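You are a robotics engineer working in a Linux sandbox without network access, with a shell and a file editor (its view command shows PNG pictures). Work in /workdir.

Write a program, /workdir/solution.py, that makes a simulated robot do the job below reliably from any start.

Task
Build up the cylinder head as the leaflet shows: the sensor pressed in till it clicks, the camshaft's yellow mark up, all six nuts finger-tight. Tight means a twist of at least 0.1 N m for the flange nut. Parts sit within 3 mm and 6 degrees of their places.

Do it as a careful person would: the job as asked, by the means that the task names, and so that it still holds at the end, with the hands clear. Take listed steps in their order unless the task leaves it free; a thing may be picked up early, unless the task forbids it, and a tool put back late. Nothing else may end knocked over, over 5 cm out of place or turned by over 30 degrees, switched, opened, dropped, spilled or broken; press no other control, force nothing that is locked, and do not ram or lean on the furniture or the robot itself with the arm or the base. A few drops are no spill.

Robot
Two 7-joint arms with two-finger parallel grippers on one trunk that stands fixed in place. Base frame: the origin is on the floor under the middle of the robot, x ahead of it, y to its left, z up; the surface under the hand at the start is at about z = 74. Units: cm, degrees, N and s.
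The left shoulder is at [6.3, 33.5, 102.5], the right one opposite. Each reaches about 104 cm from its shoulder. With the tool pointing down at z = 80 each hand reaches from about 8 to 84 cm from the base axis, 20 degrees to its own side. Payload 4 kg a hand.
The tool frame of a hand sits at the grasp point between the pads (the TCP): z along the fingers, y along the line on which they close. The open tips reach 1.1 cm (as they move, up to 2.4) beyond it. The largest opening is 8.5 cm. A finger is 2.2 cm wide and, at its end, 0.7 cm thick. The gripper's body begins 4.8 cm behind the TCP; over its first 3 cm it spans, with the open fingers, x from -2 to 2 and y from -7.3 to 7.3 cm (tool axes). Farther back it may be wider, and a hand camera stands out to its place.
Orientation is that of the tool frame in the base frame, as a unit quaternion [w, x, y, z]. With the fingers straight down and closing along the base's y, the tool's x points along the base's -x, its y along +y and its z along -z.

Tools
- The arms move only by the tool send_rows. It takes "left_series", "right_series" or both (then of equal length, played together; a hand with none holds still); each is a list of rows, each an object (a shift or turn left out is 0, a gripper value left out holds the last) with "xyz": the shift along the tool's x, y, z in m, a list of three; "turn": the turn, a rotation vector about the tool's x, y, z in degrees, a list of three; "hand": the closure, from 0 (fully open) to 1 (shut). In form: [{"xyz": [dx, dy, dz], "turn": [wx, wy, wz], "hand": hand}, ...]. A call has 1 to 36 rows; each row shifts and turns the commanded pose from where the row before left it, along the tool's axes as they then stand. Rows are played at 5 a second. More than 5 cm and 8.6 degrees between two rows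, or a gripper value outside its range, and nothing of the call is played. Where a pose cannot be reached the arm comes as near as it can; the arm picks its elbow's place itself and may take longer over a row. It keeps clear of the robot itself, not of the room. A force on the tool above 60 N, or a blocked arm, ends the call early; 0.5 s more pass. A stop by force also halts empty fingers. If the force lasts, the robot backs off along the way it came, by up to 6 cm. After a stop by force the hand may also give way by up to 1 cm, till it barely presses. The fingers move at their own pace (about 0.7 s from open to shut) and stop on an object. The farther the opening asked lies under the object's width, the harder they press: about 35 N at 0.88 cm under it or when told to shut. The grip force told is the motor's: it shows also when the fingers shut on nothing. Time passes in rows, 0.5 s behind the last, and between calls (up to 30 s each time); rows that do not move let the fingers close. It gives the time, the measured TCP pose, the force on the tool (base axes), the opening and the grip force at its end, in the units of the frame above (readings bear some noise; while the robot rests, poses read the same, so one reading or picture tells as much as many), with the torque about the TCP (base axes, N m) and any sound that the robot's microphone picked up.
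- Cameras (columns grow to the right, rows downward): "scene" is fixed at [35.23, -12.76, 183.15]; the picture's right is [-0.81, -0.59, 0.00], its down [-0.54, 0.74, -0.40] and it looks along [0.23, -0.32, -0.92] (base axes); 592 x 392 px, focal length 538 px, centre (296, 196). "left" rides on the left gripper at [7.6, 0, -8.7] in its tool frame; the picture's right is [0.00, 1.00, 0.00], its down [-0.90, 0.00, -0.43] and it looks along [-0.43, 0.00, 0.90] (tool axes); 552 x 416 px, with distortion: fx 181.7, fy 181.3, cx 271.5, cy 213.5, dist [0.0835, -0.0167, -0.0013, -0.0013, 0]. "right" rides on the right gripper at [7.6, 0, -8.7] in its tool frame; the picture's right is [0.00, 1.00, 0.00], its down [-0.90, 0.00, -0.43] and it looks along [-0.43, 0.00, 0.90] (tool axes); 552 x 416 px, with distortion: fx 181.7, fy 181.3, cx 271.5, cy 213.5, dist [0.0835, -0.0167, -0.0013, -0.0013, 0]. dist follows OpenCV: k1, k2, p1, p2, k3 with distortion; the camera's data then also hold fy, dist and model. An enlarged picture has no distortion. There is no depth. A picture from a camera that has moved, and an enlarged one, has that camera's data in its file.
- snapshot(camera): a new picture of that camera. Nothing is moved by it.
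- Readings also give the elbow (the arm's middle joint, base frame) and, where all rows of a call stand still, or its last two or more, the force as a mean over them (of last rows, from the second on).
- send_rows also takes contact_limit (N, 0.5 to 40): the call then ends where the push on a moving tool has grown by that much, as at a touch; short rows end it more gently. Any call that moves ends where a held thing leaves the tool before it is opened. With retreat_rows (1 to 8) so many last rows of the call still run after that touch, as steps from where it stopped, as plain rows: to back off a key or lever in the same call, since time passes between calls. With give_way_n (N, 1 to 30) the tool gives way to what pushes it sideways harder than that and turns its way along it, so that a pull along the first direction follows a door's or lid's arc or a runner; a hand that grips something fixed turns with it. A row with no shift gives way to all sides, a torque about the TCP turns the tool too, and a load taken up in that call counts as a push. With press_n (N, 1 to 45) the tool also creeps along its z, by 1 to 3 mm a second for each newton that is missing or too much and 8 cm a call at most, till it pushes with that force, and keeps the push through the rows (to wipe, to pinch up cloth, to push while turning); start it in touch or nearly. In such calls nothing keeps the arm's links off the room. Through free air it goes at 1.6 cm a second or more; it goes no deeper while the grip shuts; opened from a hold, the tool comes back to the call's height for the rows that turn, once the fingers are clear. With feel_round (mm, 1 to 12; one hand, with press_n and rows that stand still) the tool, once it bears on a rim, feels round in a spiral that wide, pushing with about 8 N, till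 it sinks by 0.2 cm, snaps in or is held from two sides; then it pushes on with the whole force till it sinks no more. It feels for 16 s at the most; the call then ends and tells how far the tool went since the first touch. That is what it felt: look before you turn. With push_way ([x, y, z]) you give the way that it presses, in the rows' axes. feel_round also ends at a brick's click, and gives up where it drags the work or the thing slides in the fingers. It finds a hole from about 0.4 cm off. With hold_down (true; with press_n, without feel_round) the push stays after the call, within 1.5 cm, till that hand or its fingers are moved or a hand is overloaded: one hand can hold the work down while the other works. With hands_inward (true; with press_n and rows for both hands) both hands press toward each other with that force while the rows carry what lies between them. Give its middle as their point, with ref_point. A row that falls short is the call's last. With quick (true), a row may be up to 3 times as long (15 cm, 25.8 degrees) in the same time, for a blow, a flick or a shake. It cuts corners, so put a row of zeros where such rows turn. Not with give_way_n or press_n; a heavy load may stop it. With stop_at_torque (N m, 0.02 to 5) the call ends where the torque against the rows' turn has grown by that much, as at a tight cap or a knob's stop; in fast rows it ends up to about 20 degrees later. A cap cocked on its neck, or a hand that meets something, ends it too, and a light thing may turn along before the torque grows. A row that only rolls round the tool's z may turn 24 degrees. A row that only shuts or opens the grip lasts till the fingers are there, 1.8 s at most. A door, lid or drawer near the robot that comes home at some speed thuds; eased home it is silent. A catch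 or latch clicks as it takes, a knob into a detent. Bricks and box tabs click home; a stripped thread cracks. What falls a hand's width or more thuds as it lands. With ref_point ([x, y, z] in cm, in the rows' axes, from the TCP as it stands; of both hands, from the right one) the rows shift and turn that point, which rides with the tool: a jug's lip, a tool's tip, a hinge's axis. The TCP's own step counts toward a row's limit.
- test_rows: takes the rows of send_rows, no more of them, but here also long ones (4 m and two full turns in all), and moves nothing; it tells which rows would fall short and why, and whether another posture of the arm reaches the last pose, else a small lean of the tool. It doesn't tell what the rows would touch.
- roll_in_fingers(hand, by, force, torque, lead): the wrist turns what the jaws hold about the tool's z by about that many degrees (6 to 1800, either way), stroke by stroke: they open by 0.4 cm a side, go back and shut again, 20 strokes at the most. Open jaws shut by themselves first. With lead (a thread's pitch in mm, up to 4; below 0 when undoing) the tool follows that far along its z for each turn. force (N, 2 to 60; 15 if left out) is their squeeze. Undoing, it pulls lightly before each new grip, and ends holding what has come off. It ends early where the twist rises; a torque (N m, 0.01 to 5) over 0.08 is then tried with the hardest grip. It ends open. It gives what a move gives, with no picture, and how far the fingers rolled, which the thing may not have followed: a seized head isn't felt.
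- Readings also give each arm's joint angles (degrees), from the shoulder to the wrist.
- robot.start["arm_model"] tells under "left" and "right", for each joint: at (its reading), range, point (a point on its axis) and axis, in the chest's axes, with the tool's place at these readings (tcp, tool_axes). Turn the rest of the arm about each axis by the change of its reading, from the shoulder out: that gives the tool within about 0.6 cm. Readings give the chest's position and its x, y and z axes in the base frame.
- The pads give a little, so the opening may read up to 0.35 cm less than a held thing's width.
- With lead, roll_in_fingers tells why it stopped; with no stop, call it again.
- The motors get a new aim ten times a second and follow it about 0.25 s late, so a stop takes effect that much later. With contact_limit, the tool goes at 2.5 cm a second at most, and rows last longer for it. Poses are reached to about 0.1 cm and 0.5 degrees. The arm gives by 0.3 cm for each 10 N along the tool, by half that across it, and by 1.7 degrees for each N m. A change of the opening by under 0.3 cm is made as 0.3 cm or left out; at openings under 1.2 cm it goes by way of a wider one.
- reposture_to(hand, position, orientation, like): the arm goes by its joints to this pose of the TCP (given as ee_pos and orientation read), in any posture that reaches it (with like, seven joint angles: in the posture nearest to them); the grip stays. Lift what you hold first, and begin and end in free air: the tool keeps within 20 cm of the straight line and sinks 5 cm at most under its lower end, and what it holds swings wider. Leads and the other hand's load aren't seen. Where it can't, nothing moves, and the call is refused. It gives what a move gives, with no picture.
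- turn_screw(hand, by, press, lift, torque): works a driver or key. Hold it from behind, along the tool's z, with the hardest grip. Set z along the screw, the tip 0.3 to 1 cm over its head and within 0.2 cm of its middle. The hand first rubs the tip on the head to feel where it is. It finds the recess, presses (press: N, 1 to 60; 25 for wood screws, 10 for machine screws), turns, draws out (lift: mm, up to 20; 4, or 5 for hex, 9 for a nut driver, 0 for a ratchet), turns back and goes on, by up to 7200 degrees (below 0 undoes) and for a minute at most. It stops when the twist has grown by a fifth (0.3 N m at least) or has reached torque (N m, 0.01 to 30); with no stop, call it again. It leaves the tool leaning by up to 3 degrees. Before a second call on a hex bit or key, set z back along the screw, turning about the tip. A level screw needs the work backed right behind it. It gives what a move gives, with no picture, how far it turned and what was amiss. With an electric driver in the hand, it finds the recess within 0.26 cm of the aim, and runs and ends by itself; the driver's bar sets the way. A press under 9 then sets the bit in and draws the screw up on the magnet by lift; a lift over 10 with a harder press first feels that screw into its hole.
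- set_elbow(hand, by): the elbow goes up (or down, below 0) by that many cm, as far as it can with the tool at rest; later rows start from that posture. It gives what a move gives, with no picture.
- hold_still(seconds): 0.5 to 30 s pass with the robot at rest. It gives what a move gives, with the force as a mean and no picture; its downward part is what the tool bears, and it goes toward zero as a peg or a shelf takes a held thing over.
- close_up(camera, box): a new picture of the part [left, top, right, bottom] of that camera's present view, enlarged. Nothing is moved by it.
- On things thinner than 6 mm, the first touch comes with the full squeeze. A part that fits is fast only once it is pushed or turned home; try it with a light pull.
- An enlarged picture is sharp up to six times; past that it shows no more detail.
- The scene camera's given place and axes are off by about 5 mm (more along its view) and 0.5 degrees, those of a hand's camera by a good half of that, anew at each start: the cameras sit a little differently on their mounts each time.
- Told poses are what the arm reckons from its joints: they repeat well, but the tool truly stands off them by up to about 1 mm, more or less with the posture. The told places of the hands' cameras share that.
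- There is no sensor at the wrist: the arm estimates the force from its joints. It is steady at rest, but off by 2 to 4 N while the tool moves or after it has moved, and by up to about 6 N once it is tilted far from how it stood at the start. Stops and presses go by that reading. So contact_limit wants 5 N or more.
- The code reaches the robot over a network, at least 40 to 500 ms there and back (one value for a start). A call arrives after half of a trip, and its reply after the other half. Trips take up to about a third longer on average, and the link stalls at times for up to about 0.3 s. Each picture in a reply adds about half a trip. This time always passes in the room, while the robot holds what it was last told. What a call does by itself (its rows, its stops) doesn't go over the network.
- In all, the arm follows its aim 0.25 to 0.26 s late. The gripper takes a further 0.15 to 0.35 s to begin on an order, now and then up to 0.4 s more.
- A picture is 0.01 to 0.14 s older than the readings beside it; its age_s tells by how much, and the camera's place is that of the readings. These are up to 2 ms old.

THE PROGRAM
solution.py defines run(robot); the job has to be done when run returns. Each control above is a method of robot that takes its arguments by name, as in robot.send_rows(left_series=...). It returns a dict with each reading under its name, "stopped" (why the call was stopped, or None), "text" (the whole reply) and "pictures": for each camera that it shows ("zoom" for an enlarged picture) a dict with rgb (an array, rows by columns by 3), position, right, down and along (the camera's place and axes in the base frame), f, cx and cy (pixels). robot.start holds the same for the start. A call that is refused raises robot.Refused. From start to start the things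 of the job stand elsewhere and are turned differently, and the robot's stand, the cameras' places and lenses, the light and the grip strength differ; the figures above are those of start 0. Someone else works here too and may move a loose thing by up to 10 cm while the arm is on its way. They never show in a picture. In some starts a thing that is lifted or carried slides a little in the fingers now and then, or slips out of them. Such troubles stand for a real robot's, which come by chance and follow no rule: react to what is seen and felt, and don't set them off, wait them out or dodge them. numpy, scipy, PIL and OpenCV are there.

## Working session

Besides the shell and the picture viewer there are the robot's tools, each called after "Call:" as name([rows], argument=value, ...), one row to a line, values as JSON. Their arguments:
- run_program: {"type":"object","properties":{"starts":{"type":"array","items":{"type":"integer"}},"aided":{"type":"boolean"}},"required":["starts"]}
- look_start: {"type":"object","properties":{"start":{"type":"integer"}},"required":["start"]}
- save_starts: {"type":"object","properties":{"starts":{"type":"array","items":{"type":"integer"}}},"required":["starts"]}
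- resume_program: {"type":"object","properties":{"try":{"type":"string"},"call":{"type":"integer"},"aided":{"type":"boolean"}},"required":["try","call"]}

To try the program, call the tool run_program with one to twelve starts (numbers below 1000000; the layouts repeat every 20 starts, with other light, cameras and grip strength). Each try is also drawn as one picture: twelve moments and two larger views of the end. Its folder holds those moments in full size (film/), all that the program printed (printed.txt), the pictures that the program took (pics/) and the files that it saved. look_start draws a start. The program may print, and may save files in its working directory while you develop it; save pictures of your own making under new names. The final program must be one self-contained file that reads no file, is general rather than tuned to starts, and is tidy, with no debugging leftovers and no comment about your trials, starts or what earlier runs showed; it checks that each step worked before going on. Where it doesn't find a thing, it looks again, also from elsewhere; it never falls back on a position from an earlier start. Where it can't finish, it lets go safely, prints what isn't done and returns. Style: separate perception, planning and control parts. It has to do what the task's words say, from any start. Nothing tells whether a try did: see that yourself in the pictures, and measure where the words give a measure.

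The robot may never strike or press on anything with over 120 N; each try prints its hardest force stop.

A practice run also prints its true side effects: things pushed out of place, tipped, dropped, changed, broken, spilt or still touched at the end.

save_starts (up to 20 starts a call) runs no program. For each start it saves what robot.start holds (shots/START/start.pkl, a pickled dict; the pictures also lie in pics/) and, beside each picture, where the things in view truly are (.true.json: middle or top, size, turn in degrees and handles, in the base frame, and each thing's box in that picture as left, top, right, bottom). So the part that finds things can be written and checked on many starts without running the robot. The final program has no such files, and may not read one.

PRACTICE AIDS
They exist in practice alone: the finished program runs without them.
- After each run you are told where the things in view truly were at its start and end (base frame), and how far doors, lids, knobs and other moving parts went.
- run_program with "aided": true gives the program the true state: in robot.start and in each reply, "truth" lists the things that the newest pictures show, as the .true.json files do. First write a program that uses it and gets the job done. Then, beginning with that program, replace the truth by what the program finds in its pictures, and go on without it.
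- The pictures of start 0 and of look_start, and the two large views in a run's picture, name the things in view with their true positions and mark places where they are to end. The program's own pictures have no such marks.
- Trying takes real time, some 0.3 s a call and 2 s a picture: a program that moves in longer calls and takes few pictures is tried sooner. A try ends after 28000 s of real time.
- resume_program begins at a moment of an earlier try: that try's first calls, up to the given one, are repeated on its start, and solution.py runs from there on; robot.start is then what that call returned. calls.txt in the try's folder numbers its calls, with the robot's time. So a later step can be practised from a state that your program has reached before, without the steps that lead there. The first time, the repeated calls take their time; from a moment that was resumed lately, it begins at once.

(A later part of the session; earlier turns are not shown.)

```bash
cd /workdir; cat src/50_job.py
```

```text
# ======================================================================================
# Control: looking round, and handling the parts
# ======================================================================================

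NUT_TRAVEL = 0.7            # from where a nut rests on its thread down to the cap
THREAD_LEAD = 1.25          # mm
NUT_TORQUE = 0.2            # N m
PATIENCE = 16               # how many transfers and mishaps may pass before a further seat is filled
SEARCH_PLACES = ((0, 2), (-34, 2), (36, 2), (-17, 14), (17, 14), (-17, -9), (17, -9), (0, 16), (0, -11),
                 (-34, 20), (36, 20), (-52, 0), (54, 0))      # in the head's frame


class Fitter:
    """The two arms at the bench. One of them works while the other is parked."""

    def __init__(self, robot):
        self.robot = robot
        self.arms = {side: Arm(robot, side) for side in ("left", "right")}
        self.arm, self.scene, self.failures = self.arms["right"], None, []

    def planner(self):
        return Planner(self.scene, {side: arm.reach for side, arm in self.arms.items()}, self.failures)

    def travel(self, goal, opening=None):
        """Takes the working arm over all that is known to the goal."""
        arm, load = self.arm, self.arm.load
        pace = (3.0, 5.0) if load and load.kind is CAMSHAFT else ()
        for _ in range(3):
            if self.scene is None:
                legs = [[arm.reach.leaned_in(pose) for pose in arm.reach.swing(arm.pose, goal, arm.twist)]]
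            else:
                skin = np.vstack([GRIPPER_SKIN, *([load.skin[::3]] if load else [])])
                legs = route(arm.reach, self.scene.relief(), skin, arm.pose, goal, arm.twist)
            stop = arm.follow([pose for leg in legs for pose in paced(leg, *pace)], opening)
            if stop or arm.load is not load:
                raise Trouble(stop or f"the {load.kind.name} has slipped out")
            distance, angle = gap_between(arm.pose, legs[-1][-1])
            if distance < 0.6 and angle < 2.5:
                return
        raise Trouble("the arm did not get where it was sent")

    def park(self):
        if gap_between(self.arm.pose, self.arm.reach.parking())[0] > 2:
            self.travel(self.arm.reach.parking(), FULL_OPENING)

    def use(self, side):
        if side != self.arm.side:
            self.park()
            self.arm = self.arms[side]
        return self.arm

    # --- Looking

    def overlook(self, target, height):
        """Brings a camera high over the target."""
        side = min(self.arms, key=lambda side: self.arms[side].reach.viewpoint(target, height)[1] + (side != self.arm.side))
        self.travel(self.use(side).reach.viewpoint(target, height)[0], FULL_OPENING)
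        self.arm.calibrate()

    def first_views(self):
        """Views in which to look for the head."""
        for pictures in (self.robot.snapshot(camera="scene")["pictures"], self.robot.start["pictures"]):
            yield View(pictures["scene"], camera_pose(pictures["scene"]))
        for bearing in (0, -40, 40, -70, 70):
            target = carry(turn(Z, bearing), (62, 0, BENCH_HEIGHT))
            self.overlook(target, 48)
            yield self.arm.view(target, 4)

    def survey(self):
        """Finds the head, first roughly and then from close by."""
        for self.arm in self.arms.values():
            self.park()
            self.arm.calibrate()
        for first in self.first_views():
            rough = find_head(first)
            if rough:
                self.scene, top = scene_from(first, rough), carry(rough.pose, 8 * Z)
                self.overlook(carry(rough.pose, 2 * Y), 38)
                view = self.arm.view(top, 14)
                for leeway in (1.5, 0.7, 0.2):
                    fit = head_near(view, self.scene, top, leeway)
                    self.scene.head = Thing(HEAD, levelled(fit.pose))
                if fit.support > GOOD_SUPPORT:
                    first.pose = self.scene.head.pose @ inverse(rough.pose) @ first.pose
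                    self.scene = scene_from(first, self.scene.head)
                    return
        raise Trouble("the cylinder head is nowhere to be seen")

    def sweep(self, place):
        """Looks over the bench round that place for the large things. It gives close views of all else."""
        scene, place, closer = self.scene, np.r_[place[:2], self.scene.level], []
        self.overlook(place, 36)
        wide = self.arm.view(place, 7)
        scene.note_bench(wide)
        scene.observe(wide, WOODEN_KINDS)
        scene.lay_ground()
        scene.observe(wide, (CAMSHAFT,))
        spots = [patch.mean(0) for patch in scene.unexplained(wide, 0.5) if np.ptp(patch, axis=0).max() < 14]
        spots = [spot for spot in spots if np.linalg.norm(spot - place) < 30]
        while spots:
            group = [spot for spot in spots if np.linalg.norm(spot - spots[0]) < 13]
            view = self.arm.view((np.min(group, 0) + np.max(group, 0)) / 2, 15)
            closer.append(view)
            spots = [spot for spot in spots[1:] if not view.holds(view.project(spot), 3.5 * view.scale(spot))]
        return wide, closer

    def search(self, seats, *first):
        """Looks over the bench, from ever new places, till it knows of a part for each of the seats."""
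        scene, wides, pending = self.scene, [], []
        scene.loose = [thing for thing in scene.loose if thing.support > FAIR_SUPPORT]
        places = [*first, *carry(scene.head.pose, lifted(SEARCH_PLACES, 0, 2))]
        for place in places:
            wide, closer = self.sweep(place)
            wides, pending = wides + [wide], pending + closer
            if len(wides) == len(places) or all(map(scene.one, (CAMSHAFT, *WOODEN_KINDS))):
                while pending:
                    scene.observe(pending.pop(0), SMALL_KINDS)
                if not scene.lacks(seats):
                    break
        return wides

    def look_at(self, thing, near, shunned=()):
        """A close view of the thing, by the working arm if it can have one."""
        for side in sorted(self.arms, key=lambda side: side != self.arm.side):
            pose = lookout(self.arms[side].reach, self.scene, thing, near, shunned)
            if pose is not None:
                self.use(side)
                self.travel(pose, FULL_OPENING)
                return self.arm.view(thing.middle, min(28, 160 / thing.kind.radius))
        raise Trouble(f"there is no view of the {thing.kind.name}")

    # --- Taking and putting

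    def choose(self, seats):
        """The next transfer, planned on a fresh look at its part. A part that lies badly is pushed free first."""
        scene, kind, seen, searched = self.scene, seats[0].kind, [], False
        for _ in range(16):
            planner = self.planner()
            fresh, stale = ([thing for thing in scene.loose if thing.kind is kind and (thing in seen) == was_seen]
                            for was_seen in (True, False))
            transfer = planner.next_transfer(fresh, seats, self.arm.side)
            if transfer and transfer.cost < MOST_COST:
                return transfer
            if stale:
                likely = planner.next_transfer(stale, seats, self.arm.side)
                thing, near = (likely.thing, likely.pick) if likely else (stale[0], self.arm.pose)
                place = thing.middle
                self.use(likely.side if likely else self.arm.side)
                scene.observe(self.look_at(thing, near), SMALL_KINDS if kind in SMALL_KINDS else (kind,), thing)
                seen += [thing for thing in scene.loose if np.linalg.norm(thing.middle - place) < 3]
            elif scene.lacks(seats) and not searched:
                searched = self.search(seats, self.arm.pose[:3, 3])
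            elif shove := next(filter(None, map(planner.shove, fresh)), None):
                self.shove(shove)
                seen = []
            elif transfer:
                return transfer
            else:
                break
        raise Trouble(f"there is no way to take the {kind.name}" if fresh else f"no further {kind.name} is to be seen")

    def shove(self, shove):
        """Pushes a part along with the shut fingers."""
        arm = self.use(shove.side)
        self.failures.append(shove.start)
        self.travel(moved(shove.start, HOVER * Z), 0.0)
        arm.feel(shove.start)
        if gap_between(arm.pose, shove.start)[0] < 0.3:
            arm.feel(moved(shove.start, shove.push), stride=0.3)
            shove.thing.pose = moved(shove.thing.pose, (arm.pose - shove.start)[:3, 3] * [1, 1, 0] - 0.4 * unit(shove.push))
            arm.move(moved(arm.pose, -0.3 * unit(shove.push)))
        arm.move(moved(arm.pose, HOVER * Z))

    def take(self, transfer):
        """Grips the part, after a last look from just above it, and lifts it."""
        arm, thing = self.use(transfer.side), transfer.thing
        hold, back = inverse(transfer.pick) @ thing.pose, way_in(transfer.pick)
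        self.failures.append(transfer.pick)
        self.travel(moved(transfer.pick, 2 * back + Z), self.planner().widest_opening(transfer))
        pose = lying_pose(arm.view(carry(transfer.pick, 2 * Z), 35), self.scene, thing)
        if pose is None:
            raise Trouble(f"the {thing.kind.name} is not where it was")
        pick = pose @ inverse(hold)
        arm.feel(moved(pick, 2 * back), moved(pick, 0.6 * back))
        arm.feel(pick)
        if gap_between(arm.pose, pick)[0] > 0.3:
            raise Trouble(f"the fingers met something on their way to the {thing.kind.name}")
        arm.grip(0)
        if not -0.4 < arm.opening - transfer.width < 0.25:
            raise Trouble(f"the fingers did not close on the {thing.kind.name}")
        slide = step_between(arm.pose, pick) * [1, 0, 1, 0, 1, 0]
        arm.load = Thing(thing.kind, nudge(slide) @ hold)
        self.scene.loose.remove(thing)
        if arm.move(moved(arm.pose, HOVER * Z)) or not arm.load:
            raise Trouble(f"the {thing.kind.name} did not come up")
        self.failures.pop()

    def lower(self, place, goal):
        """Lowers the held part to its goal. It tells whether the part got near enough to be let go."""
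        arm, hold = self.arm, self.arm.load.pose

        def height():
            return (arm.pose @ hold)[2, 3] - place.pose[2, 3]

        tool, rise = goal @ inverse(hold), goal[2, 3] - place.pose[2, 3]
        arm.feel(moved(tool, (place.entry + 0.4 - rise) * Z))
        arm.feel(moved(tool, -0.2 * Z * (rise < 0.1)), stride=0.3)
        if height() > place.drop + 0.28 and place.entry and place.kind not in (FOLLOWER, CAMSHAFT):
            arm.push_down(10, feel_round=3)
        return height() < place.drop + 0.28

    def put(self, place, goal, seats):
        """Brings the held part to its goal and lets it go. If it slides in the fingers, it may go elsewhere."""
        arm, scene = self.arm, self.scene
        for _ in range(5):
            above = place.entry + 1.2 - (goal[2, 3] - place.pose[2, 3])
            self.travel(moved(goal, above * Z) @ inverse(arm.load.pose))
            view = arm.view(carry(arm.pose, arm.load.middle), min(45, 170 / place.kind.radius))
            arm.load, has_slid = held_pose(view, arm.pose, arm.load)
            if not has_slid:
                head = head_near(view, scene, goal[:3, 3], 0.1, arm.load.body.at(arm.pose)).pose
                self.failures.append(goal @ inverse(arm.load.pose))
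                if self.lower(place, head @ inverse(scene.head.pose) @ goal if place in seats else goal):
                    self.failures.pop()
                    break
                if not arm.load or arm.move(moved(arm.pose, 1.5 * Z)) or not arm.load:
                    raise Trouble(f"the {place.kind.name} has slipped out")
            place, goal = self.place_for_load(seats)
        else:
            raise Trouble(f"the {place.kind.name} does not go into its place")
        self.let_go(place.kind.play)
        place.thing = Thing(place.kind, moved(goal, (place.pose[2, 3] - goal[2, 3]) * Z))
        (scene.fitted if place in seats else scene.loose).append(place.thing)
        return place

    def place_for_load(self, seats):
        arm = self.arm
        found = self.planner().resting_place(arm.side, arm.load, arm.opening, seats)
        if found is None:
            raise Trouble(f"there is no place to set the {arm.load.kind.name} down")
        return found

    def let_go(self, play):
        arm = self.arm
        arm.load = None
        arm.grip(arm.opening + play)
        backed = moved(arm.pose, 2 * way_in(arm.pose))
        arm.move(backed, moved(backed, 2 * Z))

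    def back_off(self):
        """Takes the tool up and away from whatever went wrong."""
        arm = self.arm
        arm.send([{}] * 4)
        if arm.load:
            arm.move(moved(arm.pose, HOVER * Z))
        else:
            self.let_go(1.0 if arm.read("gripper_force") > 5 else 0.0)

    # --- Making sure of a fitted part

    def inspect(self, seat):
        """How much too high the part stands in its seat. One that sits askew counts as loose again."""
        thing, eyes = seat.thing, []
        for _ in range(3):
            view = self.look_at(thing, self.arm.pose, eyes)
            seen = seated_pose(view, self.scene, thing)
            eyes.append(view.eye)
            off = step_between(thing.pose, seen.pose)
            askew = np.linalg.norm(off[:2]) > 0.22 or np.linalg.norm(off[3:5 if thing.kind.turns > 2 else 6]) > 4
            if seen.support > 0.55 and not askew:
                thing.pose = thing.pose @ turn(Z, off[5] * (thing.kind is NUT))
                return off[2]
            if seen.support > 0.55 and len(eyes) > 1:
                self.scene.loose.append(seen)
                break
        self.scene.fitted.remove(thing)
        seat.thing = None
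        raise Trouble(f"the {thing.kind.name} does not sit in its place")

    def come_down_on(self, thing, height, width, yaws):
        """Brings the fingertips straight down to that height on the thing, or till they touch."""
        found = self.planner().upright_tool(thing, height, width, yaws)
        if found is None:
            raise Trouble(f"the {thing.kind.name} cannot be reached from above")
        arm, tool = self.use(found[0]), found[1]
        self.travel(moved(tool, 2.5 * Z), 2 * width)
        arm.feel(moved(tool, 0.6 * Z))
        arm.feel(tool, stride=0.3)
        return arm

    def press(self, thing):
        """Presses the thing down with the shut fingers, harder and harder. It tells whether it clicked."""
        arm = self.come_down_on(thing, thing.kind.body.points[:, 2].max(), 0.0, range(0, 360, 15))
        arm.sounds.clear()
        for force in (20, 32, 45):
            if not arm.sounds:
                arm.push_down(force)
        arm.move(moved(arm.pose, HOVER * Z))
        return bool(arm.sounds)

    def screw_down(self, nut, bottom):
        """Turns the nut down to that height with the fingers. It tells whether the twist came to what is asked."""
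        arm = self.come_down_on(nut, 0.35, 1.3, heading(nut.pose[:3, 0]) + np.arange(0, 360, 60))
        stop = None
        while not stop and carry(arm.pose, fingertip(1.3) * Z)[2] > bottom + 0.2:
            stop = arm.roll(900, THREAD_LEAD, NUT_TORQUE)
        arm.move(moved(arm.pose, HOVER * Z))
        nut.pose = moved(nut.pose, (bottom - nut.pose[2, 3]) * Z)
        return bool(stop) and "torque" in stop

    def secure(self, seat):
        """Checks a part that has been put in, and presses or screws it home where it has to be."""
        thing, proud = seat.thing, self.inspect(seat)
        for _ in range(3):
            if thing.kind is NUT:
                thing.pose = moved(thing.pose, max(proud, 0) * Z)
                tight = self.screw_down(thing, seat.pose[2, 3] - NUT_TRAVEL)
                proud = self.inspect(seat)
                seat.fast = tight and proud < 0.25
            elif thing.kind is SENSOR:
                clicked = self.press(thing)
                seat.fast = self.inspect(seat) < (0.3 if clicked else 0.12)
            elif proud < 0.25:
                return
            else:
                self.press(thing)
                proud = self.inspect(seat)
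            if seat.fast:
                return
        raise Trouble(f"the {thing.kind.name} does not go home")

    # --- The job

    def build(self, steps):
        """Fills the seats step by step. After a mishap it takes stock and goes on."""
        seats = [seat for step in steps for seat in step]
        for wide in self.search(seats):
            self.scene.note_clutter(wide)
        self.scene.lay_ground()
        doubtful, scene_of_mishap, most_filled, patience = [], None, 0, PATIENCE
        while True:
            empty = next(filter(None, ([seat for seat in step if not seat.thing] for step in steps)), [])
            doubtful = [seat for seat in doubtful if seat.thing]
            filled = sum(bool(seat.thing) for seat in seats)
            if filled > most_filled and not doubtful:
                most_filled, patience = filled, PATIENCE
            try:
                if self.arm.load:
                    self.put(*self.place_for_load([]), [])
                elif scene_of_mishap is not None:
                    self.search(seats, scene_of_mishap)
                    scene_of_mishap = None
                elif doubtful:
                    self.secure(doubtful[0])
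                    doubtful.pop(0)
                elif not empty:
                    return
                elif patience <= 0:
                    raise Trouble(f"the {empty[0].kind.name} gets no nearer to its place")
                else:
                    patience -= 1
                    transfer = self.choose(empty)
                    self.take(transfer)
                    place = self.put(transfer.seat, transfer.goal, empty)
                    if place in empty:
                        doubtful = [place] + [seat for seat in exposed(steps) if len(empty) == 1 and seat is not place]
            except Trouble:
                patience -= 1
                scene_of_mishap, doubtful = self.arm.pose[:3, 3], exposed(steps)
                self.back_off()
                if patience <= 0:
                    raise

    def stand_clear(self):
        """Sets down what is still held, and parks the working arm."""
        for action in (lambda: self.arm.load and self.put(*self.place_for_load([]), []), self.park):
            try:
                action()
            except Trouble:
                self.back_off()


def exposed(steps):
    """The filled seats whose parts could still be knocked out, and put back."""
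    covers = {ADJUSTER: FOLLOWER, FOLLOWER: CAMSHAFT, CAMSHAFT: CAP, CAP: NUT}
    filled = [seat for step in steps for seat in step if seat.thing]
    return [seat for seat in filled if not seat.fast and all(other.kind is not covers.get(seat.kind) for other in filled)]


def scene_from(view, head):
    scene = Scene(head)
    scene.note_bench(view)
    leaflet = find_leaflet(view, head)
    scene.fixtures += [leaflet] if leaflet else []
    scene.lay_ground()
    return scene


def levelled(pose):
    return moved(turn(Z, heading(pose[:3, 0])), (*pose[:2, 3], BENCH_HEIGHT))


def seats_in(head):
    """The seats in the order of the leaflet's steps."""
    def seat(kind, place, drop, entry):
        return Seat(kind, head @ shift(*place), drop, entry)

    return ([seat(ADJUSTER, (x, BORE_Y, 5.0), 1.2, 2.2) for x in VALVE_X],
            [seat(FOLLOWER, (x, 0, 8.2), 0, 0.5) for x in VALVE_X],
            [seat(SENSOR, (*BOSS, BOSS_TOP), 0.7, 1.65)],
            [seat(CAMSHAFT, (0, 0, CAM_AXIS), 0, 4.5)],
            [seat(CAP, (x, 0, CAM_AXIS), 1.5, 2.95) for x in TOWER_X],
            [seat(NUT, (x, y, 13.8), 0, 0.45) for x in TOWER_X for y in both(STUD_Y)])


def run(robot):
    fitter, steps = Fitter(robot), seats_in(np.eye(4))
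    try:
        fitter.survey()
        steps = seats_in(fitter.scene.head.pose)
        fitter.build(steps)
    except Trouble as trouble:
        undone = [seat.kind.name for step in steps for seat in step
                  if not seat.thing or (seat.kind in (SENSOR, NUT) and not seat.fast)]
        print(f"Giving up: {trouble}. Not done:", ", ".join(f"{undone.count(name)} x {name}" for name in dict.fromkeys(undone)))
    fitter.stand_clear()
```

```bash
cd /workdir; cat hook.py stub.py build.sh; cat src/33_holds.py
```

```text
"""dev: logging hooks round lib (log.txt, views.pkl in the run folder)"""
import os
os.environ['OMP_NUM_THREADS']=os.environ['OPENBLAS_NUM_THREADS']='1'
import sys,time,pickle,traceback,inspect
import numpy as np, lib
from lib import *
cv2.setNumThreads(1)
np.set_printoptions(suppress=True,linewidth=200)
S=dict(n=0,t=0,f=None,truth=None)
LOG=open('log.txt','w',buffering=1); VW=open('views.pkl','wb')
def say(*a): print(f"[{S['n']:4d} {S['t']:6.1f}]",*a,file=LOG)
def H(p):
    sc=S['f'] and S['f'].scene
    return (carry(inverse(sc.head.pose),p) if sc else np.asarray(p)).round(2).tolist()
def R(x): return np.round(x,2).tolist()
def lean(T): return round(float(angle_between(T[:3,2],-Z)))
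def nm(k): return k.name.split()[-1]
def TH(t): return f"{nm(t.kind)}{H(t.middle)} up{np.round(t.pose[2,:3],2).tolist()} s{t.support:.2f}"
class Proxy:
    def __init__(s,r): s.r=r; s.start=r.start; s.Refused=r.Refused
    def __getattr__(s,name):
        def call(**kw):
            r=getattr(s.r,name)(**kw); S['n']+=1; S['t']=r.get('t',S['t']); S['truth']=r.get('truth')
            ex={k:v for k,v in r.items() if not k.startswith(('left_','right_','chest','left joints','right joints','stopped')) and k not in('text','t','pictures','truth')}
            if name not in('close_up','snapshot'):
                h=kw.get('hand') or ('left' if 'left_series' in kw else 'right'); opt={k:v for k,v in kw.items() if 'series' not in k}
                JT.append((h,r[h+'_ee_pos'],r[h+'_orientation'],r[h+'_joint angles'],r[h+'_elbow'])); ex.pop('stops so far',0); opt.pop('push_way',0)
                if (opt and 'contact_limit' not in opt) or ex or r.get('stopped') or VERB: say('   .',name[:9],h[0],len(kw.get(h+'_series',[])),opt or '',H(r[h+'_ee_pos']),'F',r[h+'_ft_force'],'w',r[h+'_width'],(r.get('stopped') or '')[:60],ex or '')
            return r
        return call
VERB=False; JT=[]
def wrap(obj,name,after=None,before=None):
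    if not hasattr(obj,name): return
    f=getattr(obj,name)
    def g(*a,**k):
        if before: before(*a,**k)
        try: r=f(*a,**k)
        except Trouble as e:
            if not getattr(e,'said',0): say('TROUBLE',name,e); e.said=1
            raise
        if after: after(r,*a,**k)
        return r
    setattr(obj,name,g)
def things(L): return [(t.kind.name,t.pose.copy(),t.support) for t in L]
def keep(v,a,*_,**__):
    sc=S['f'].scene; fr=[x.function for x in inspect.stack()[2:9] if x.function!='g']
    pickle.dump(dict(n=S['n'],png=cv2.imencode('.png',v.rgb)[1],tag=fr,side=a.side,pose=a.pose,mount=a.mount,w=a.opening,f=v.focal,c=v.centre+.5,load=a.load and things([a.load])[0],truth=S['truth'],
        scene=sc and dict(head=sc.head.pose,fixtures=things(sc.fixtures),loose=things(sc.loose),fitted=things(sc.fitted),bench=sc.bench,clutter=[c.corners for c in sc.clutter])),VW); VW.flush()
wrap(Arm,'view',keep)
wrap(Fitter,'__init__',lambda r,f,*a:S.update(f=f))
def surveyed(r,f):
    from collections import Counter
    say('SURVEY',R(f.scene.head.pose[:3,3]),round(heading(f.scene.head.pose[:3,0]),2),dict(Counter(nm(t.kind) for t in f.scene.things())),'clutter',[H(c.points.mean(0)) for c in f.scene.clutter],'cal',[a.mount is not a.told_mount for a in f.arms.values()],'cpu',round(time.process_time()))
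    sc=f.scene; pickle.dump(dict(head=sc.head.pose,fixtures=things(sc.fixtures),loose=things(sc.loose),fitted=[],bench=sc.bench,clutter=[c.corners for c in sc.clutter]),open('scene.pkl','wb'))
wrap(Fitter,'take',lambda r,f,t:say('  held w',R(f.arm.opening),'F',f.arm.read('ft_force'),'M',f.arm.read('ft_torque')),
     lambda f,t:say('TAKE',t.side[0],TH(t.thing),'cost',R(t.cost),'w',t.width,'lean',lean(t.pick),lean(t.goal@inverse(t.thing.pose)@t.pick),'hold',R((inverse(t.pick)@t.thing.pose)[:3,3]),'->',H(t.goal[:3,3])))
def tr_near(p,kind):
    L=[t for t in S['truth'] or [] if t['name']==kind.name and 'centre' in t]
    return min(L,key=lambda t:np.linalg.norm(t['centre']-p)) if L else None
def held(r,v,tool,load):
    t,slid=r; b=t.kind.body.points; c=carry(t.pose,(b.min(0)+b.max(0))/2); T=tr_near(carry(tool,c),t.kind); ex=''
    if T is not None:
        d=carry(inverse(tool),T['centre'])-c
        if np.linalg.norm(d)<3: ex=f"true-fit {R(d)} tilt {T['tilt']}"
    say('  inhand',"SLID" if slid else '','s',R(t.support),R(np.r_[t.middle-load.middle,step_between(np.eye(4),t.pose@inverse(load.pose))[3:]]),ex)
wrap(lib,'held_pose',held)
wrap(lib,'lying_pose',lambda r,v,sc,t:say('  lying',None if r is None else R(np.r_[sc.head.pose[:3,:3].T@(carry(r,t.kind.middle)-t.middle),step_between(t.pose,r)[3:]]),'s',R(S['fit'].support),S['fit'].samples))
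wrap(lib,'fit_edges',lambda r,*a,**k:S.update(fit=r))
wrap(lib,'head_near',lambda r,v,sc,p,*a:say('  head s',R(r.support),r.samples,R(step_between(moved(sc.head.pose,p-sc.head.pose[:3,3]),r.pose@inverse(sc.head.pose)@moved(sc.head.pose,p-sc.head.pose[:3,3])))))
wrap(lib,'seated_pose',lambda r,v,sc,t,*a:say('  seated s',R(r.support),R(np.r_[sc.head.pose[:3,:3].T@(r.middle-t.middle),step_between(t.pose,r.pose)[3:]])))
wrap(Fitter,'lower',lambda r,f,p,g:say('  lower',r,f.arm.load and R(np.r_[f.scene.head.pose[:3,:3].T@((f.arm.pose@f.arm.load.pose)[:3,3]-g[:3,3])])))
wrap(Fitter,'put',lambda r,f,p,g,s:say('  PUT',nm(r.kind),'seat' if r in s else 'stop',H(r.pose[:3,3])))
wrap(Fitter,'sweep',lambda r,f,p:say('  swept',H(p)[:2],len(r[1])))
def searched(r,f,seats,*a):
    if not a: surveyed(r,f)
    else: say('  searched',len(r),'lacks',f.scene.lacks(seats),[TH(t) for t in f.scene.loose if np.linalg.norm((t.middle-a[0])[:2])<10])
wrap(Fitter,'search',searched)
wrap(Scene,'observe',lambda r,sc,v,k,t=None:t and say('  looked',TH(t),'=>',[TH(x) for x in sc.loose if np.linalg.norm(x.middle-t.middle)<3]))
wrap(Fitter,'shove',lambda r,f,s:say('  shoved',TH(s.thing)),lambda f,s:say('SHOVE',s.side[0],TH(s.thing),'from',H(s.start[:3,3]),'lean',lean(s.start),R(f.scene.head.pose[:3,:3].T@s.push)))
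for n in('travel','choose','survey','build','press','screw_down','secure','inspect','look_at','come_down_on','place_for_load'): wrap(Fitter,n)
wrap(Fitter,'back_off',lambda r,f:say('  backed off',H(f.arm.pose[:3,3]),'load',bool(f.arm.load)))
def main(robot,fn=None):
    t=time.time(); pickle.dump(robot.start,open('start.pkl','wb'))
    try: (fn or lib.run)(Proxy(robot))
    except Exception as e: say(traceback.format_exc()); print('EXC',repr(e))
    pickle.dump(JT,open('joints.pkl','wb'))
    say('END real',round(time.time()-t),'cpu',round(time.process_time()))
def resumed(robot,run,n):
    """a Fitter with the state that the run had at its last view before call n"""
    import dv,os,types
    L=[e for e in dv.views(run) if e['n']<=n+1]; d=dv.rundir(run)
    st=pickle.load(open(d+'/start.pkl' if os.path.exists(d+'/start.pkl') else f"/workdir/shots/{int(d.split('start')[-1])}/start.pkl",'rb'))
    now=robot.start; robot.start=st; f=Fitter(robot); S['n']=n
    for side,a in f.arms.items():
        a.note(now); m=[e['mount'] for e in L if e['side']==side]
        if m: a.mount=m[-1]
    e=L[-1]; f.arm=f.arms[e['side']]; f.scene=dv.scene_of(e['scene']); f.arm.load=e['load'] and dv.thing(e['load'])
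    return f
def truth(name,near=None):
    L=[t for t in S['truth'] or [] if name in t['name']]
    return [{k:t[k] for k in('centre','yaw','tilt','foot_top_z')} for t in L if near is None or np.linalg.norm(np.subtract(t['centre'],near))<4]
import sys; sys.path.insert(0,'/workdir'); import hook
def run(robot): hook.main(robot)
#!/bin/bash
cd /workdir && cat src/*.py > lib.py && python3 -c "import lib" && [ "$1" = sol ] && cp lib.py solution.py
exit 0


# ======================================================================================
# Planning: holds, and the transfers that bring a part to its seat
# ======================================================================================

HOVER = 4.0                 # from how high the tool comes straight down
MOST_LEAN, MOST_TILT = 62, 35
GOOD_GAP, LEAST_GAP = 0.2, -0.08    # between the fingers and what lies under them
REGRASP_COST, MOST_COST = 2.0, 12.0
DEPTHS = np.array([0.34, 0.48, 0.65, 0.9, 1.2, 1.6, 2.0, 2.5])
LEANS = np.union1d(np.arange(0, 360, 15), np.add.outer(range(0, 360, 90), (7.5, 82.5)))
HAND = join(PALM, WRIST)
HAND_SKIN = HAND.skin(2.0)
GRIPPER_SKIN = join(HAND, fingers(0), fingers(4), fingers(FULL_OPENING)).skin(2.0)


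@dataclass(eq=False)
class Seat:
    """A place for a part. It may be let go as much as `drop` above it."""
    kind: Kind
    pose: np.ndarray
    drop: float = 0.0
    entry: float = 0.0      # how far above the seat the part first meets what guides it
    thing: Thing = None     # the part that sits in it
    fast: bool = False      # whether that part has been pressed or screwed home


@dataclass
class Holds:
    """The ways to hold a kind of part: the tool's poses in its frame, the widths and the costs."""
    tools: np.ndarray
    widths: np.ndarray
    costs: np.ndarray


@dataclass
class Transfer:
    side: str
    thing: Thing
    seat: Seat
    pick: np.ndarray        # the tool's pose where it takes the part
    goal: np.ndarray        # the part's pose where it is let go
    width: float
    cost: float


@dataclass
class Shove:
    side: str
    thing: Thing
    start: np.ndarray       # the tool's pose beside the part
    push: np.ndarray


@lru_cache
def finger_rooms(opening, wider):
    """Ever more room for the fingers on their way from an opening to a wider one.

    Each step is (points that cover a part of them, the margin beside these, the cost of no more room).
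    """
    bodies = [fingers(each) for each in np.minimum(np.linspace(opening, opening + wider, 2 + int(wider)), FULL_OPENING)]
    is_tip = np.arange(12) % 6 < 2
    tips, links = join(*(body.only(is_tip) for body in bodies)), join(bodies[0].only(~is_tip), bodies[-1].only(~is_tip))
    corners, tips, links = np.unique(tips.points, axis=0), tips.skin(0.6), links.skin(1.1)
    return ((corners, 0.1, np.inf), (tips, 0.1, np.inf), (links, 0.3, 4.0), (links, 0.6, 2.5), (tips, 0.3, 0.8),
            (tips, 0.7, 0.25), (np.vstack([corners, links[::2]]), 1.2, 0.0))


def pinch_holds(kind, pinch, lean):
    """The holds on one pair of faces at one lean, as (tool pose in the part's frame, width, cost)."""
    frame = pinch.frame @ turn(Y, lean)
    grid = np.meshgrid(*(np.linspace(-half, half, 1 + int(half / 0.04)) for half in pinch.half))
    face = carry(turn(Y, -lean), np.c_[grid[0].ravel(), np.zeros(grid[0].size), grid[1].ravel()])[:, ::2]
    skin, middle = carry(inverse(frame), kind.skin), carry(inverse(frame), kind.middle)[::2]
    proud = skin[np.abs(skin[:, 1]) > pinch.width / 2 + 0.05]
    downs = np.array([-(rest @ turn(Z, spin) @ frame)[2, :3] for rest, _ in kind.rests for spin in (0, 180)[:kind.turns]])
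    downs = downs[(downs[:, 2] > 0.45) & (np.abs(downs[:, 1]) < 0.01)]
    sparse, tip = skin[::1 + len(skin) // 80], fingertip(pinch.width)
    for slide in np.arange(-2.0, 2.1, 0.5):
        beside = np.abs(face[:, 0] - slide) < PAD_HALF_WIDTH - 0.05
        if beside.sum() < 3:
            continue
        deepest = proud[np.abs(proud[:, 0] - slide) < PAD_HALF_WIDTH + 0.1, 2].min(initial=np.inf) - 0.1
        grazing = ((skin @ downs.T).max(0) - 0.09 - slide * downs[:, 0] - PAD_HALF_WIDTH * np.abs(downs[:, 0])) / downs[:, 2]
        for depth in np.union1d(face[beside, 1].min() + DEPTHS, grazing.round(2)):
            touch = face[beside & (face[:, 1] < depth - 0.05) & (face[:, 1] > depth - PAD_LENGTH)]
            if depth > deepest or len(touch) < 3:
                continue
            inset = np.minimum(PAD_HALF_WIDTH - np.abs(touch[:, 0] - slide), depth - touch[:, 1]).max()
            spread, lever = np.sqrt(12 * touch.var(0).sum()), np.linalg.norm(touch.mean(0) - middle)
            tool = shift(slide, 0, depth - tip)
            if inset < 0.3 or spread < 0.25 or HAND.contains(carry(inverse(tool), sparse), 0.6).any():
                continue
            yield (frame @ tool, round(pinch.width, 1),
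                   0.5 / spread + 0.3 / inset + 0.04 * kind.radius * lever + 0.1 * abs(slide) + 0.1 * pinch.width)


def shaft_holds(width=1.9):
    """The holds on the camshaft. The pads only just fit between two cams, which then keep it from swivelling."""
    for x, depth, lean, spin in product(both(5.25), (0.8, 1.2), (-2.5, 0, 2.5), np.arange(0, 360, 7.5)):
        tool = shift(x) @ turn(X, spin) @ turn(Y, lean) @ shift(z=depth - fingertip(width))
        yield tool, width, 0.3 * abs(x - CAMSHAFT.middle[0]) + 0.8 / depth + 0.6 * abs(lean)


@lru_cache
def holds_on(kind):
    """All holds on a kind of part, in pairs: the second of each has the camera on the other side."""
    found = shaft_holds() if kind is CAMSHAFT else (
        hold for pinch in kind.pinches for lean in LEANS[LEANS < pinch.sweep] for hold in pinch_holds(kind, pinch, lean))
    pairs = [(tool @ flip, width, cost) for tool, width, cost in found for flip in (UPRIGHT, turn(Z, 180))]
    return Holds(*map(np.array, zip(*pairs)))


def way_in(tools):
    """The direction from which the fingers slide over a part: from above, as far as the pads allow."""
    across = tools[..., :3, 1]
    return unit(Z - across * across[..., 2:])


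def raised(poses, offsets):
    poses = poses.copy()
    poses[..., :3, 3] += offsets
    return poses


def cramping(relief, tools, rooms, drop):
    """For each tool pose the cost of the fingers' tight room, and how far it must be raised."""
    costs, rises = np.full(len(tools), np.inf), np.zeros(len(tools))
    tilted, backed = np.abs(tools[:, 2, 1]) > 0.05, raised(tools, 2 * way_in(tools))
    alive, gaps = np.arange(len(tools)), np.full(len(tools), GOOD_GAP)
    for skin, margin, cost in rooms:
        tops, aside = relief.widened(margin), tilted[alive]
        gaps = np.minimum(gaps, tops.clearance(tools[alive], skin))
        gaps[aside] = np.minimum(gaps[aside], tops.clearance(backed[alive[aside]], skin))
        alive, gaps = alive[gaps + drop > LEAST_GAP], gaps[gaps + drop > LEAST_GAP]
        rise = np.minimum(GOOD_GAP - gaps, drop)
        total = cost + rise + 2 * (GOOD_GAP - gaps - rise) + 30 * np.maximum(0.05 - gaps - rise, 0)
        better = total < costs[alive]
        costs[alive[better]], rises[alive[better]] = total[better], rise[better]
    return costs, rises


class Planner:
    """Chooses how to take a part and where to put it, for the scene as it is now."""

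    def __init__(self, scene, reaches, failures):
        self.scene, self.reaches, self.failures = scene, reaches, failures
        self.relief = scene.relief()
        self.accesses = {}

    def rate(self, tools, widths, place):
        """For each arm the costs of tool poses at a place, and the poses, raised as far as they must be."""
        lean = np.degrees(np.arccos(np.clip(-tools[..., 2, 2], -1, 1)))
        tilt = np.degrees(np.arcsin(np.minimum(np.abs(tools[..., 2, 1]), 1)))
        costs = 0.6 * (lean / 45) ** 2 + 0.3 * (tilt / 15) ** 2
        fine = (lean < MOST_LEAN) & (tilt < MOST_TILT)
        strains = np.full((len(self.reaches), *fine.shape), np.inf)
        for strain, reach in zip(strains, self.reaches.values()):
            strain[fine] = np.maximum(reach.strain(tools[fine]), reach.strain(raised(tools[fine], 1.5 * Z)))
        fine = np.isfinite(strains).any(0)
        drop = getattr(place, "drop", 0.0)
        fine[fine] = self.relief.widened(0.8).clearance(tools[fine], HAND_SKIN) > 0.5 - drop
        near, rises = self.scene.relief_around(place.kind, place.pose), np.zeros(fine.shape)
        for width in np.unique(widths):
            some = fine & (widths == width)
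            alike = np.c_[tools[some][:, :3, 2:].reshape(-1, 6), np.abs(tools[some][:, :3, 1])].round(3)
            _, first, index = np.unique(alike, axis=0, return_index=True, return_inverse=True)
            cramp, rise = cramping(near, tools[some][first], finger_rooms(width, place.kind.play), drop)
            costs[some], rises[some] = costs[some] + cramp[index.ravel()], rise[index.ravel()]
        for failed in self.failures:
            costs += 1.5 * ((np.linalg.norm(tools[..., :3, 3] - failed[:3, 3], axis=-1) < 0.8)
                            & (np.einsum("...ij,ij->...", tools[..., :3, :3], failed[:3, :3]) > 2.85))
        return dict(zip(self.reaches, np.where(fine, costs, np.inf) + strains)), raised(tools, rises[..., None] * Z)

    def ways_at(self, place, holds):
        """For each arm and each hold on a part in a place: the least cost, with the tool's pose."""
        turns = 24 if place.kind is NUT and getattr(place, "entry", 0) else place.kind.turns
        likes = np.array([place.pose @ turn(Z, angle) for angle in np.arange(0, 360, 360 / turns)])
        costs, tools = self.rate(likes[:, None] @ holds.tools, holds.widths, place)
        best = {side: (cost.argmin(0), np.arange(len(holds.costs))) for side, cost in costs.items()}
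        return {side: (costs[side][index], tools[index]) for side, index in best.items()}

    def access(self, place):
        if place not in self.accesses:
            self.accesses[place] = self.ways_at(place, holds_on(place.kind))
        return self.accesses[place]

    def transfer(self, thing, seat, usual):
        """The cheapest way to bring the thing into the seat with one hold; `usual` is the arm at hand."""
        holds, options = holds_on(thing.kind), []
        for side in self.reaches:
            (taking, picks), (putting, places) = self.access(thing)[side], self.access(seat)[side]
            total = holds.costs + taking + putting + 0.4 * (side != usual) + 8 * max(GOOD_SUPPORT - thing.support, 0)
            best = total.argmin()
            goal = places[best] @ inverse(picks[best]) @ thing.pose
            options.append(Transfer(side, thing, seat, picks[best], goal, holds.widths[best], total[best]))
        return min(options, key=lambda option: option.cost)

    def free_spots(self, kind, count=6):
        """Flat and roomy places, near the head and the robot, where a part may be set down."""
        heights = self.relief.heights
        points = self.relief.points(np.indices(heights.shape)[::-1].reshape(2, -1).T).reshape(*heights.shape, 3)
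        points[..., 2] = heights
        flat = cv2.morphologyEx(heights, cv2.MORPH_GRADIENT, disc(1)) < 0.05
        flat &= (heights < self.scene.level + 1) & (self.scene.inland(points) > 1)
        room = cv2.distanceTransform(np.uint8(flat), cv2.DIST_L2, 5) * self.relief.cell - kind.radius
        far = np.min([np.linalg.norm((points - reach.shoulder)[..., :2], axis=-1) for reach in self.reaches.values()], 0)
        merit = (np.minimum(room, 4) - 0.2 * np.maximum(far - 62, 0)
                 - 0.05 * np.linalg.norm(points - self.scene.head.middle, axis=-1))
        merit[room < 0.6] = -np.inf
        for _ in range(count):
            best = np.unravel_index(merit.argmax(), merit.shape)
            if np.isfinite(merit[best]):
                yield points[best]
                merit[np.linalg.norm(points - points[best], axis=-1) < 10] = -np.inf

    def stops(self, kind, rests):
        """Places where a part may be set down, to be taken anew."""
        if kind is CAMSHAFT:
            saddles = [Seat(kind, self.scene.head.pose @ shift(z=CAM_AXIS) @ turn(X, roll), entry=4.5)
                       for roll in (-30, -22.5, -15, -7.5, 7.5, 15, 22.5, 30)]
            return saddles + [Seat(kind, rest.pose @ shift(z=REST_AXIS) @ turn(Z, yaw) @ turn(X, roll), entry=2.0)
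                              for rest in self.scene.fixtures if rest.kind is REST
                              for yaw in (0, 180) for roll in range(0, 360, 15)]
        return [Seat(kind, kind.laid(rest, yaw, spot), 0.6 * (kind.turns < ANY_TURN)) for spot in self.free_spots(kind)
                for rest, like in rests for yaw in range(0, 360 // like, 30)]

    def onward_costs(self, seats, stops):
        """For each stop, the cost of all the transfers that lead from there to a seat."""
        putting, taking = (np.array([[self.access(place)[side][0] for side in self.reaches] for place in places])
                           for places in ((*seats, *stops), [Thing(stop.kind, stop.pose) for stop in stops]))
        onward = np.r_[np.zeros(len(seats)), np.full(len(stops), np.inf)]
        for _ in range(8):
            rest_of_way = holds_on(seats[0].kind).costs + (putting + onward[:, None, None]).min(0)
            onward[len(seats):] = REGRASP_COST + (taking + rest_of_way).min((1, 2))
        return onward[len(seats):]

    def next_transfer(self, things, seats, usual):
        """The transfer that best begins to bring one of the things into one of the seats, or None."""
        if not things:
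            return None
        kind = seats[0].kind
        best = min((self.transfer(thing, seat, usual) for thing in things for seat in seats), key=lambda way: way.cost)
        for rests, good_enough in ((kind.rests[:1], 5.5), (kind.rests, 9.0)):
            if best.cost < good_enough:
                break
            stops = self.stops(kind, rests)
            for stop, onward in zip(stops, self.onward_costs(seats, stops)):
                for thing in things:
                    way = self.transfer(thing, stop, usual)
                    way.cost += onward
                    best = min(best, way, key=lambda way: way.cost)
        return best if np.isfinite(best.cost) else None

    def shove(self, thing):
        """How to push a part that cannot be taken to where it can; None if there is no way."""
        kind, skin, holds = thing.kind, thing.skin, holds_on(thing.kind)
        near, options = self.scene.relief_around(kind, thing.pose), [(np.inf, None)]
        tools = np.array([turn(Z, bearing) @ turn(Y, 180 - lean) @ turn(Z, roll) @ shift(z=-fingertip(0))
                          for lean in (0, 6, 12, 20, 30) for bearing in range(0, 360, 20 if lean else 360) for roll in range(0, 360, 20)])
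        tips = finger_rooms(0.0, 0.0)[1][0] @ tools[:, :3, :3].transpose(0, 2, 1) + tools[:, None, :3, 3]
        lifts = skin[:, 2].min() + 0.3 - tips[..., 2].min(1)
        low = tips[..., 2] + lifts[:, None] < skin[:, 2].max() + 0.2
        for way, length in product(lifted(polygon(18, 1.0), 0, 2), (2.5, 5.0, 9.0)):
            steps = np.outer(np.linspace(0, 1, 2 + int(length)), length * way)
            landing = Thing(kind, moved(thing.pose, steps[-1]))
            gaps = near.clearance(raised(np.array([thing.pose] * len(steps)), steps), kind.skin)
            if gaps.min() < -0.15 or self.scene.inland(landing.middle) < 3:
                continue
            landing.pose = moved(landing.pose, -gaps[-1] * Z)
            taking = min((holds.costs + costs).min() for costs, _ in self.access(landing).values())
            if taking + 0.2 * length < min(cost for cost, _ in options):
                offsets = skin - thing.middle
                behind = (np.where(low, tips @ way, -np.inf).max(1) + 0.4
                          - (offsets @ way)[np.abs(offsets @ np.cross(Z, way)) < 1.8].min())
                starts = raised(tools, thing.middle * [1, 1, 0] + np.outer(lifts, Z) - np.outer(behind, way))
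                along = np.array([raised(starts, step) for step in (*steps[::2], steps[-1] + 0.4 * way)])
                for side, costs in self.rate(along, 0.0, thing)[0].items():
                    options.append((costs.max(0).min() + taking + 0.2 * length,
                                    Shove(side, thing, starts[costs.max(0).argmin()], (length + 0.4) * way)))
        return min(options, key=lambda option: option[0])[1]

    def resting_place(self, side, load, width, seats):
        """The best seat, or else the best stop, for a part that is held as it is: (seat, goal), or None."""
        held, best = Holds(inverse(load.pose)[None], np.array([round(width, 1)]), np.zeros(1)), (np.inf, None)
        for handicap, rests in ((0, None), (3, load.kind.rests[:1]), (6, load.kind.rests)):
            if best[0] > handicap:
                for place in self.stops(load.kind, rests) if rests else seats:
                    (cost,), (tool,) = self.ways_at(place, held)[side]
                    best = min(best, (cost + handicap, (place, tool @ load.pose)), key=lambda way: way[0])
        return best[1]

    def upright_tool(self, thing, depth, width, yaws):
        """The arm and the tool's pose that best bring the fingertips, straight from above, so far up the thing."""
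        point, options = carry(thing.pose, depth * Z), []
        for side, reach in self.reaches.items():
            tools = np.array([reach.leaned_in(pointing_down(point + (fingertip(width) + HOVER) * Z, yaw)) for yaw in yaws])
            tools[:, :3, 3] = point - fingertip(width) * tools[:, :3, 2]
            costs = self.rate(tools, width, thing)[0][side] + angle_between(tools[:, :3, 2], -Z)
            options.append((costs.min(), side, tools[costs.argmin()]))
        cost, side, tool = min(options, key=lambda option: option[0])
        return (side, tool) if np.isfinite(cost) else None

    def widest_opening(self, transfer):
        """How far the fingers may stand open as they come down on the part."""
        kind = transfer.thing.kind
        near = self.scene.relief_around(kind, transfer.thing.pose)
        for play in (kind.play + 1.3, kind.play + 0.6):
            if cramping(near, transfer.pick[None], finger_rooms(transfer.width, play), 0)[0][0] < 1.5:
                return min(transfer.width + play, FULL_OPENING)
        return transfer.width + kind.play
```

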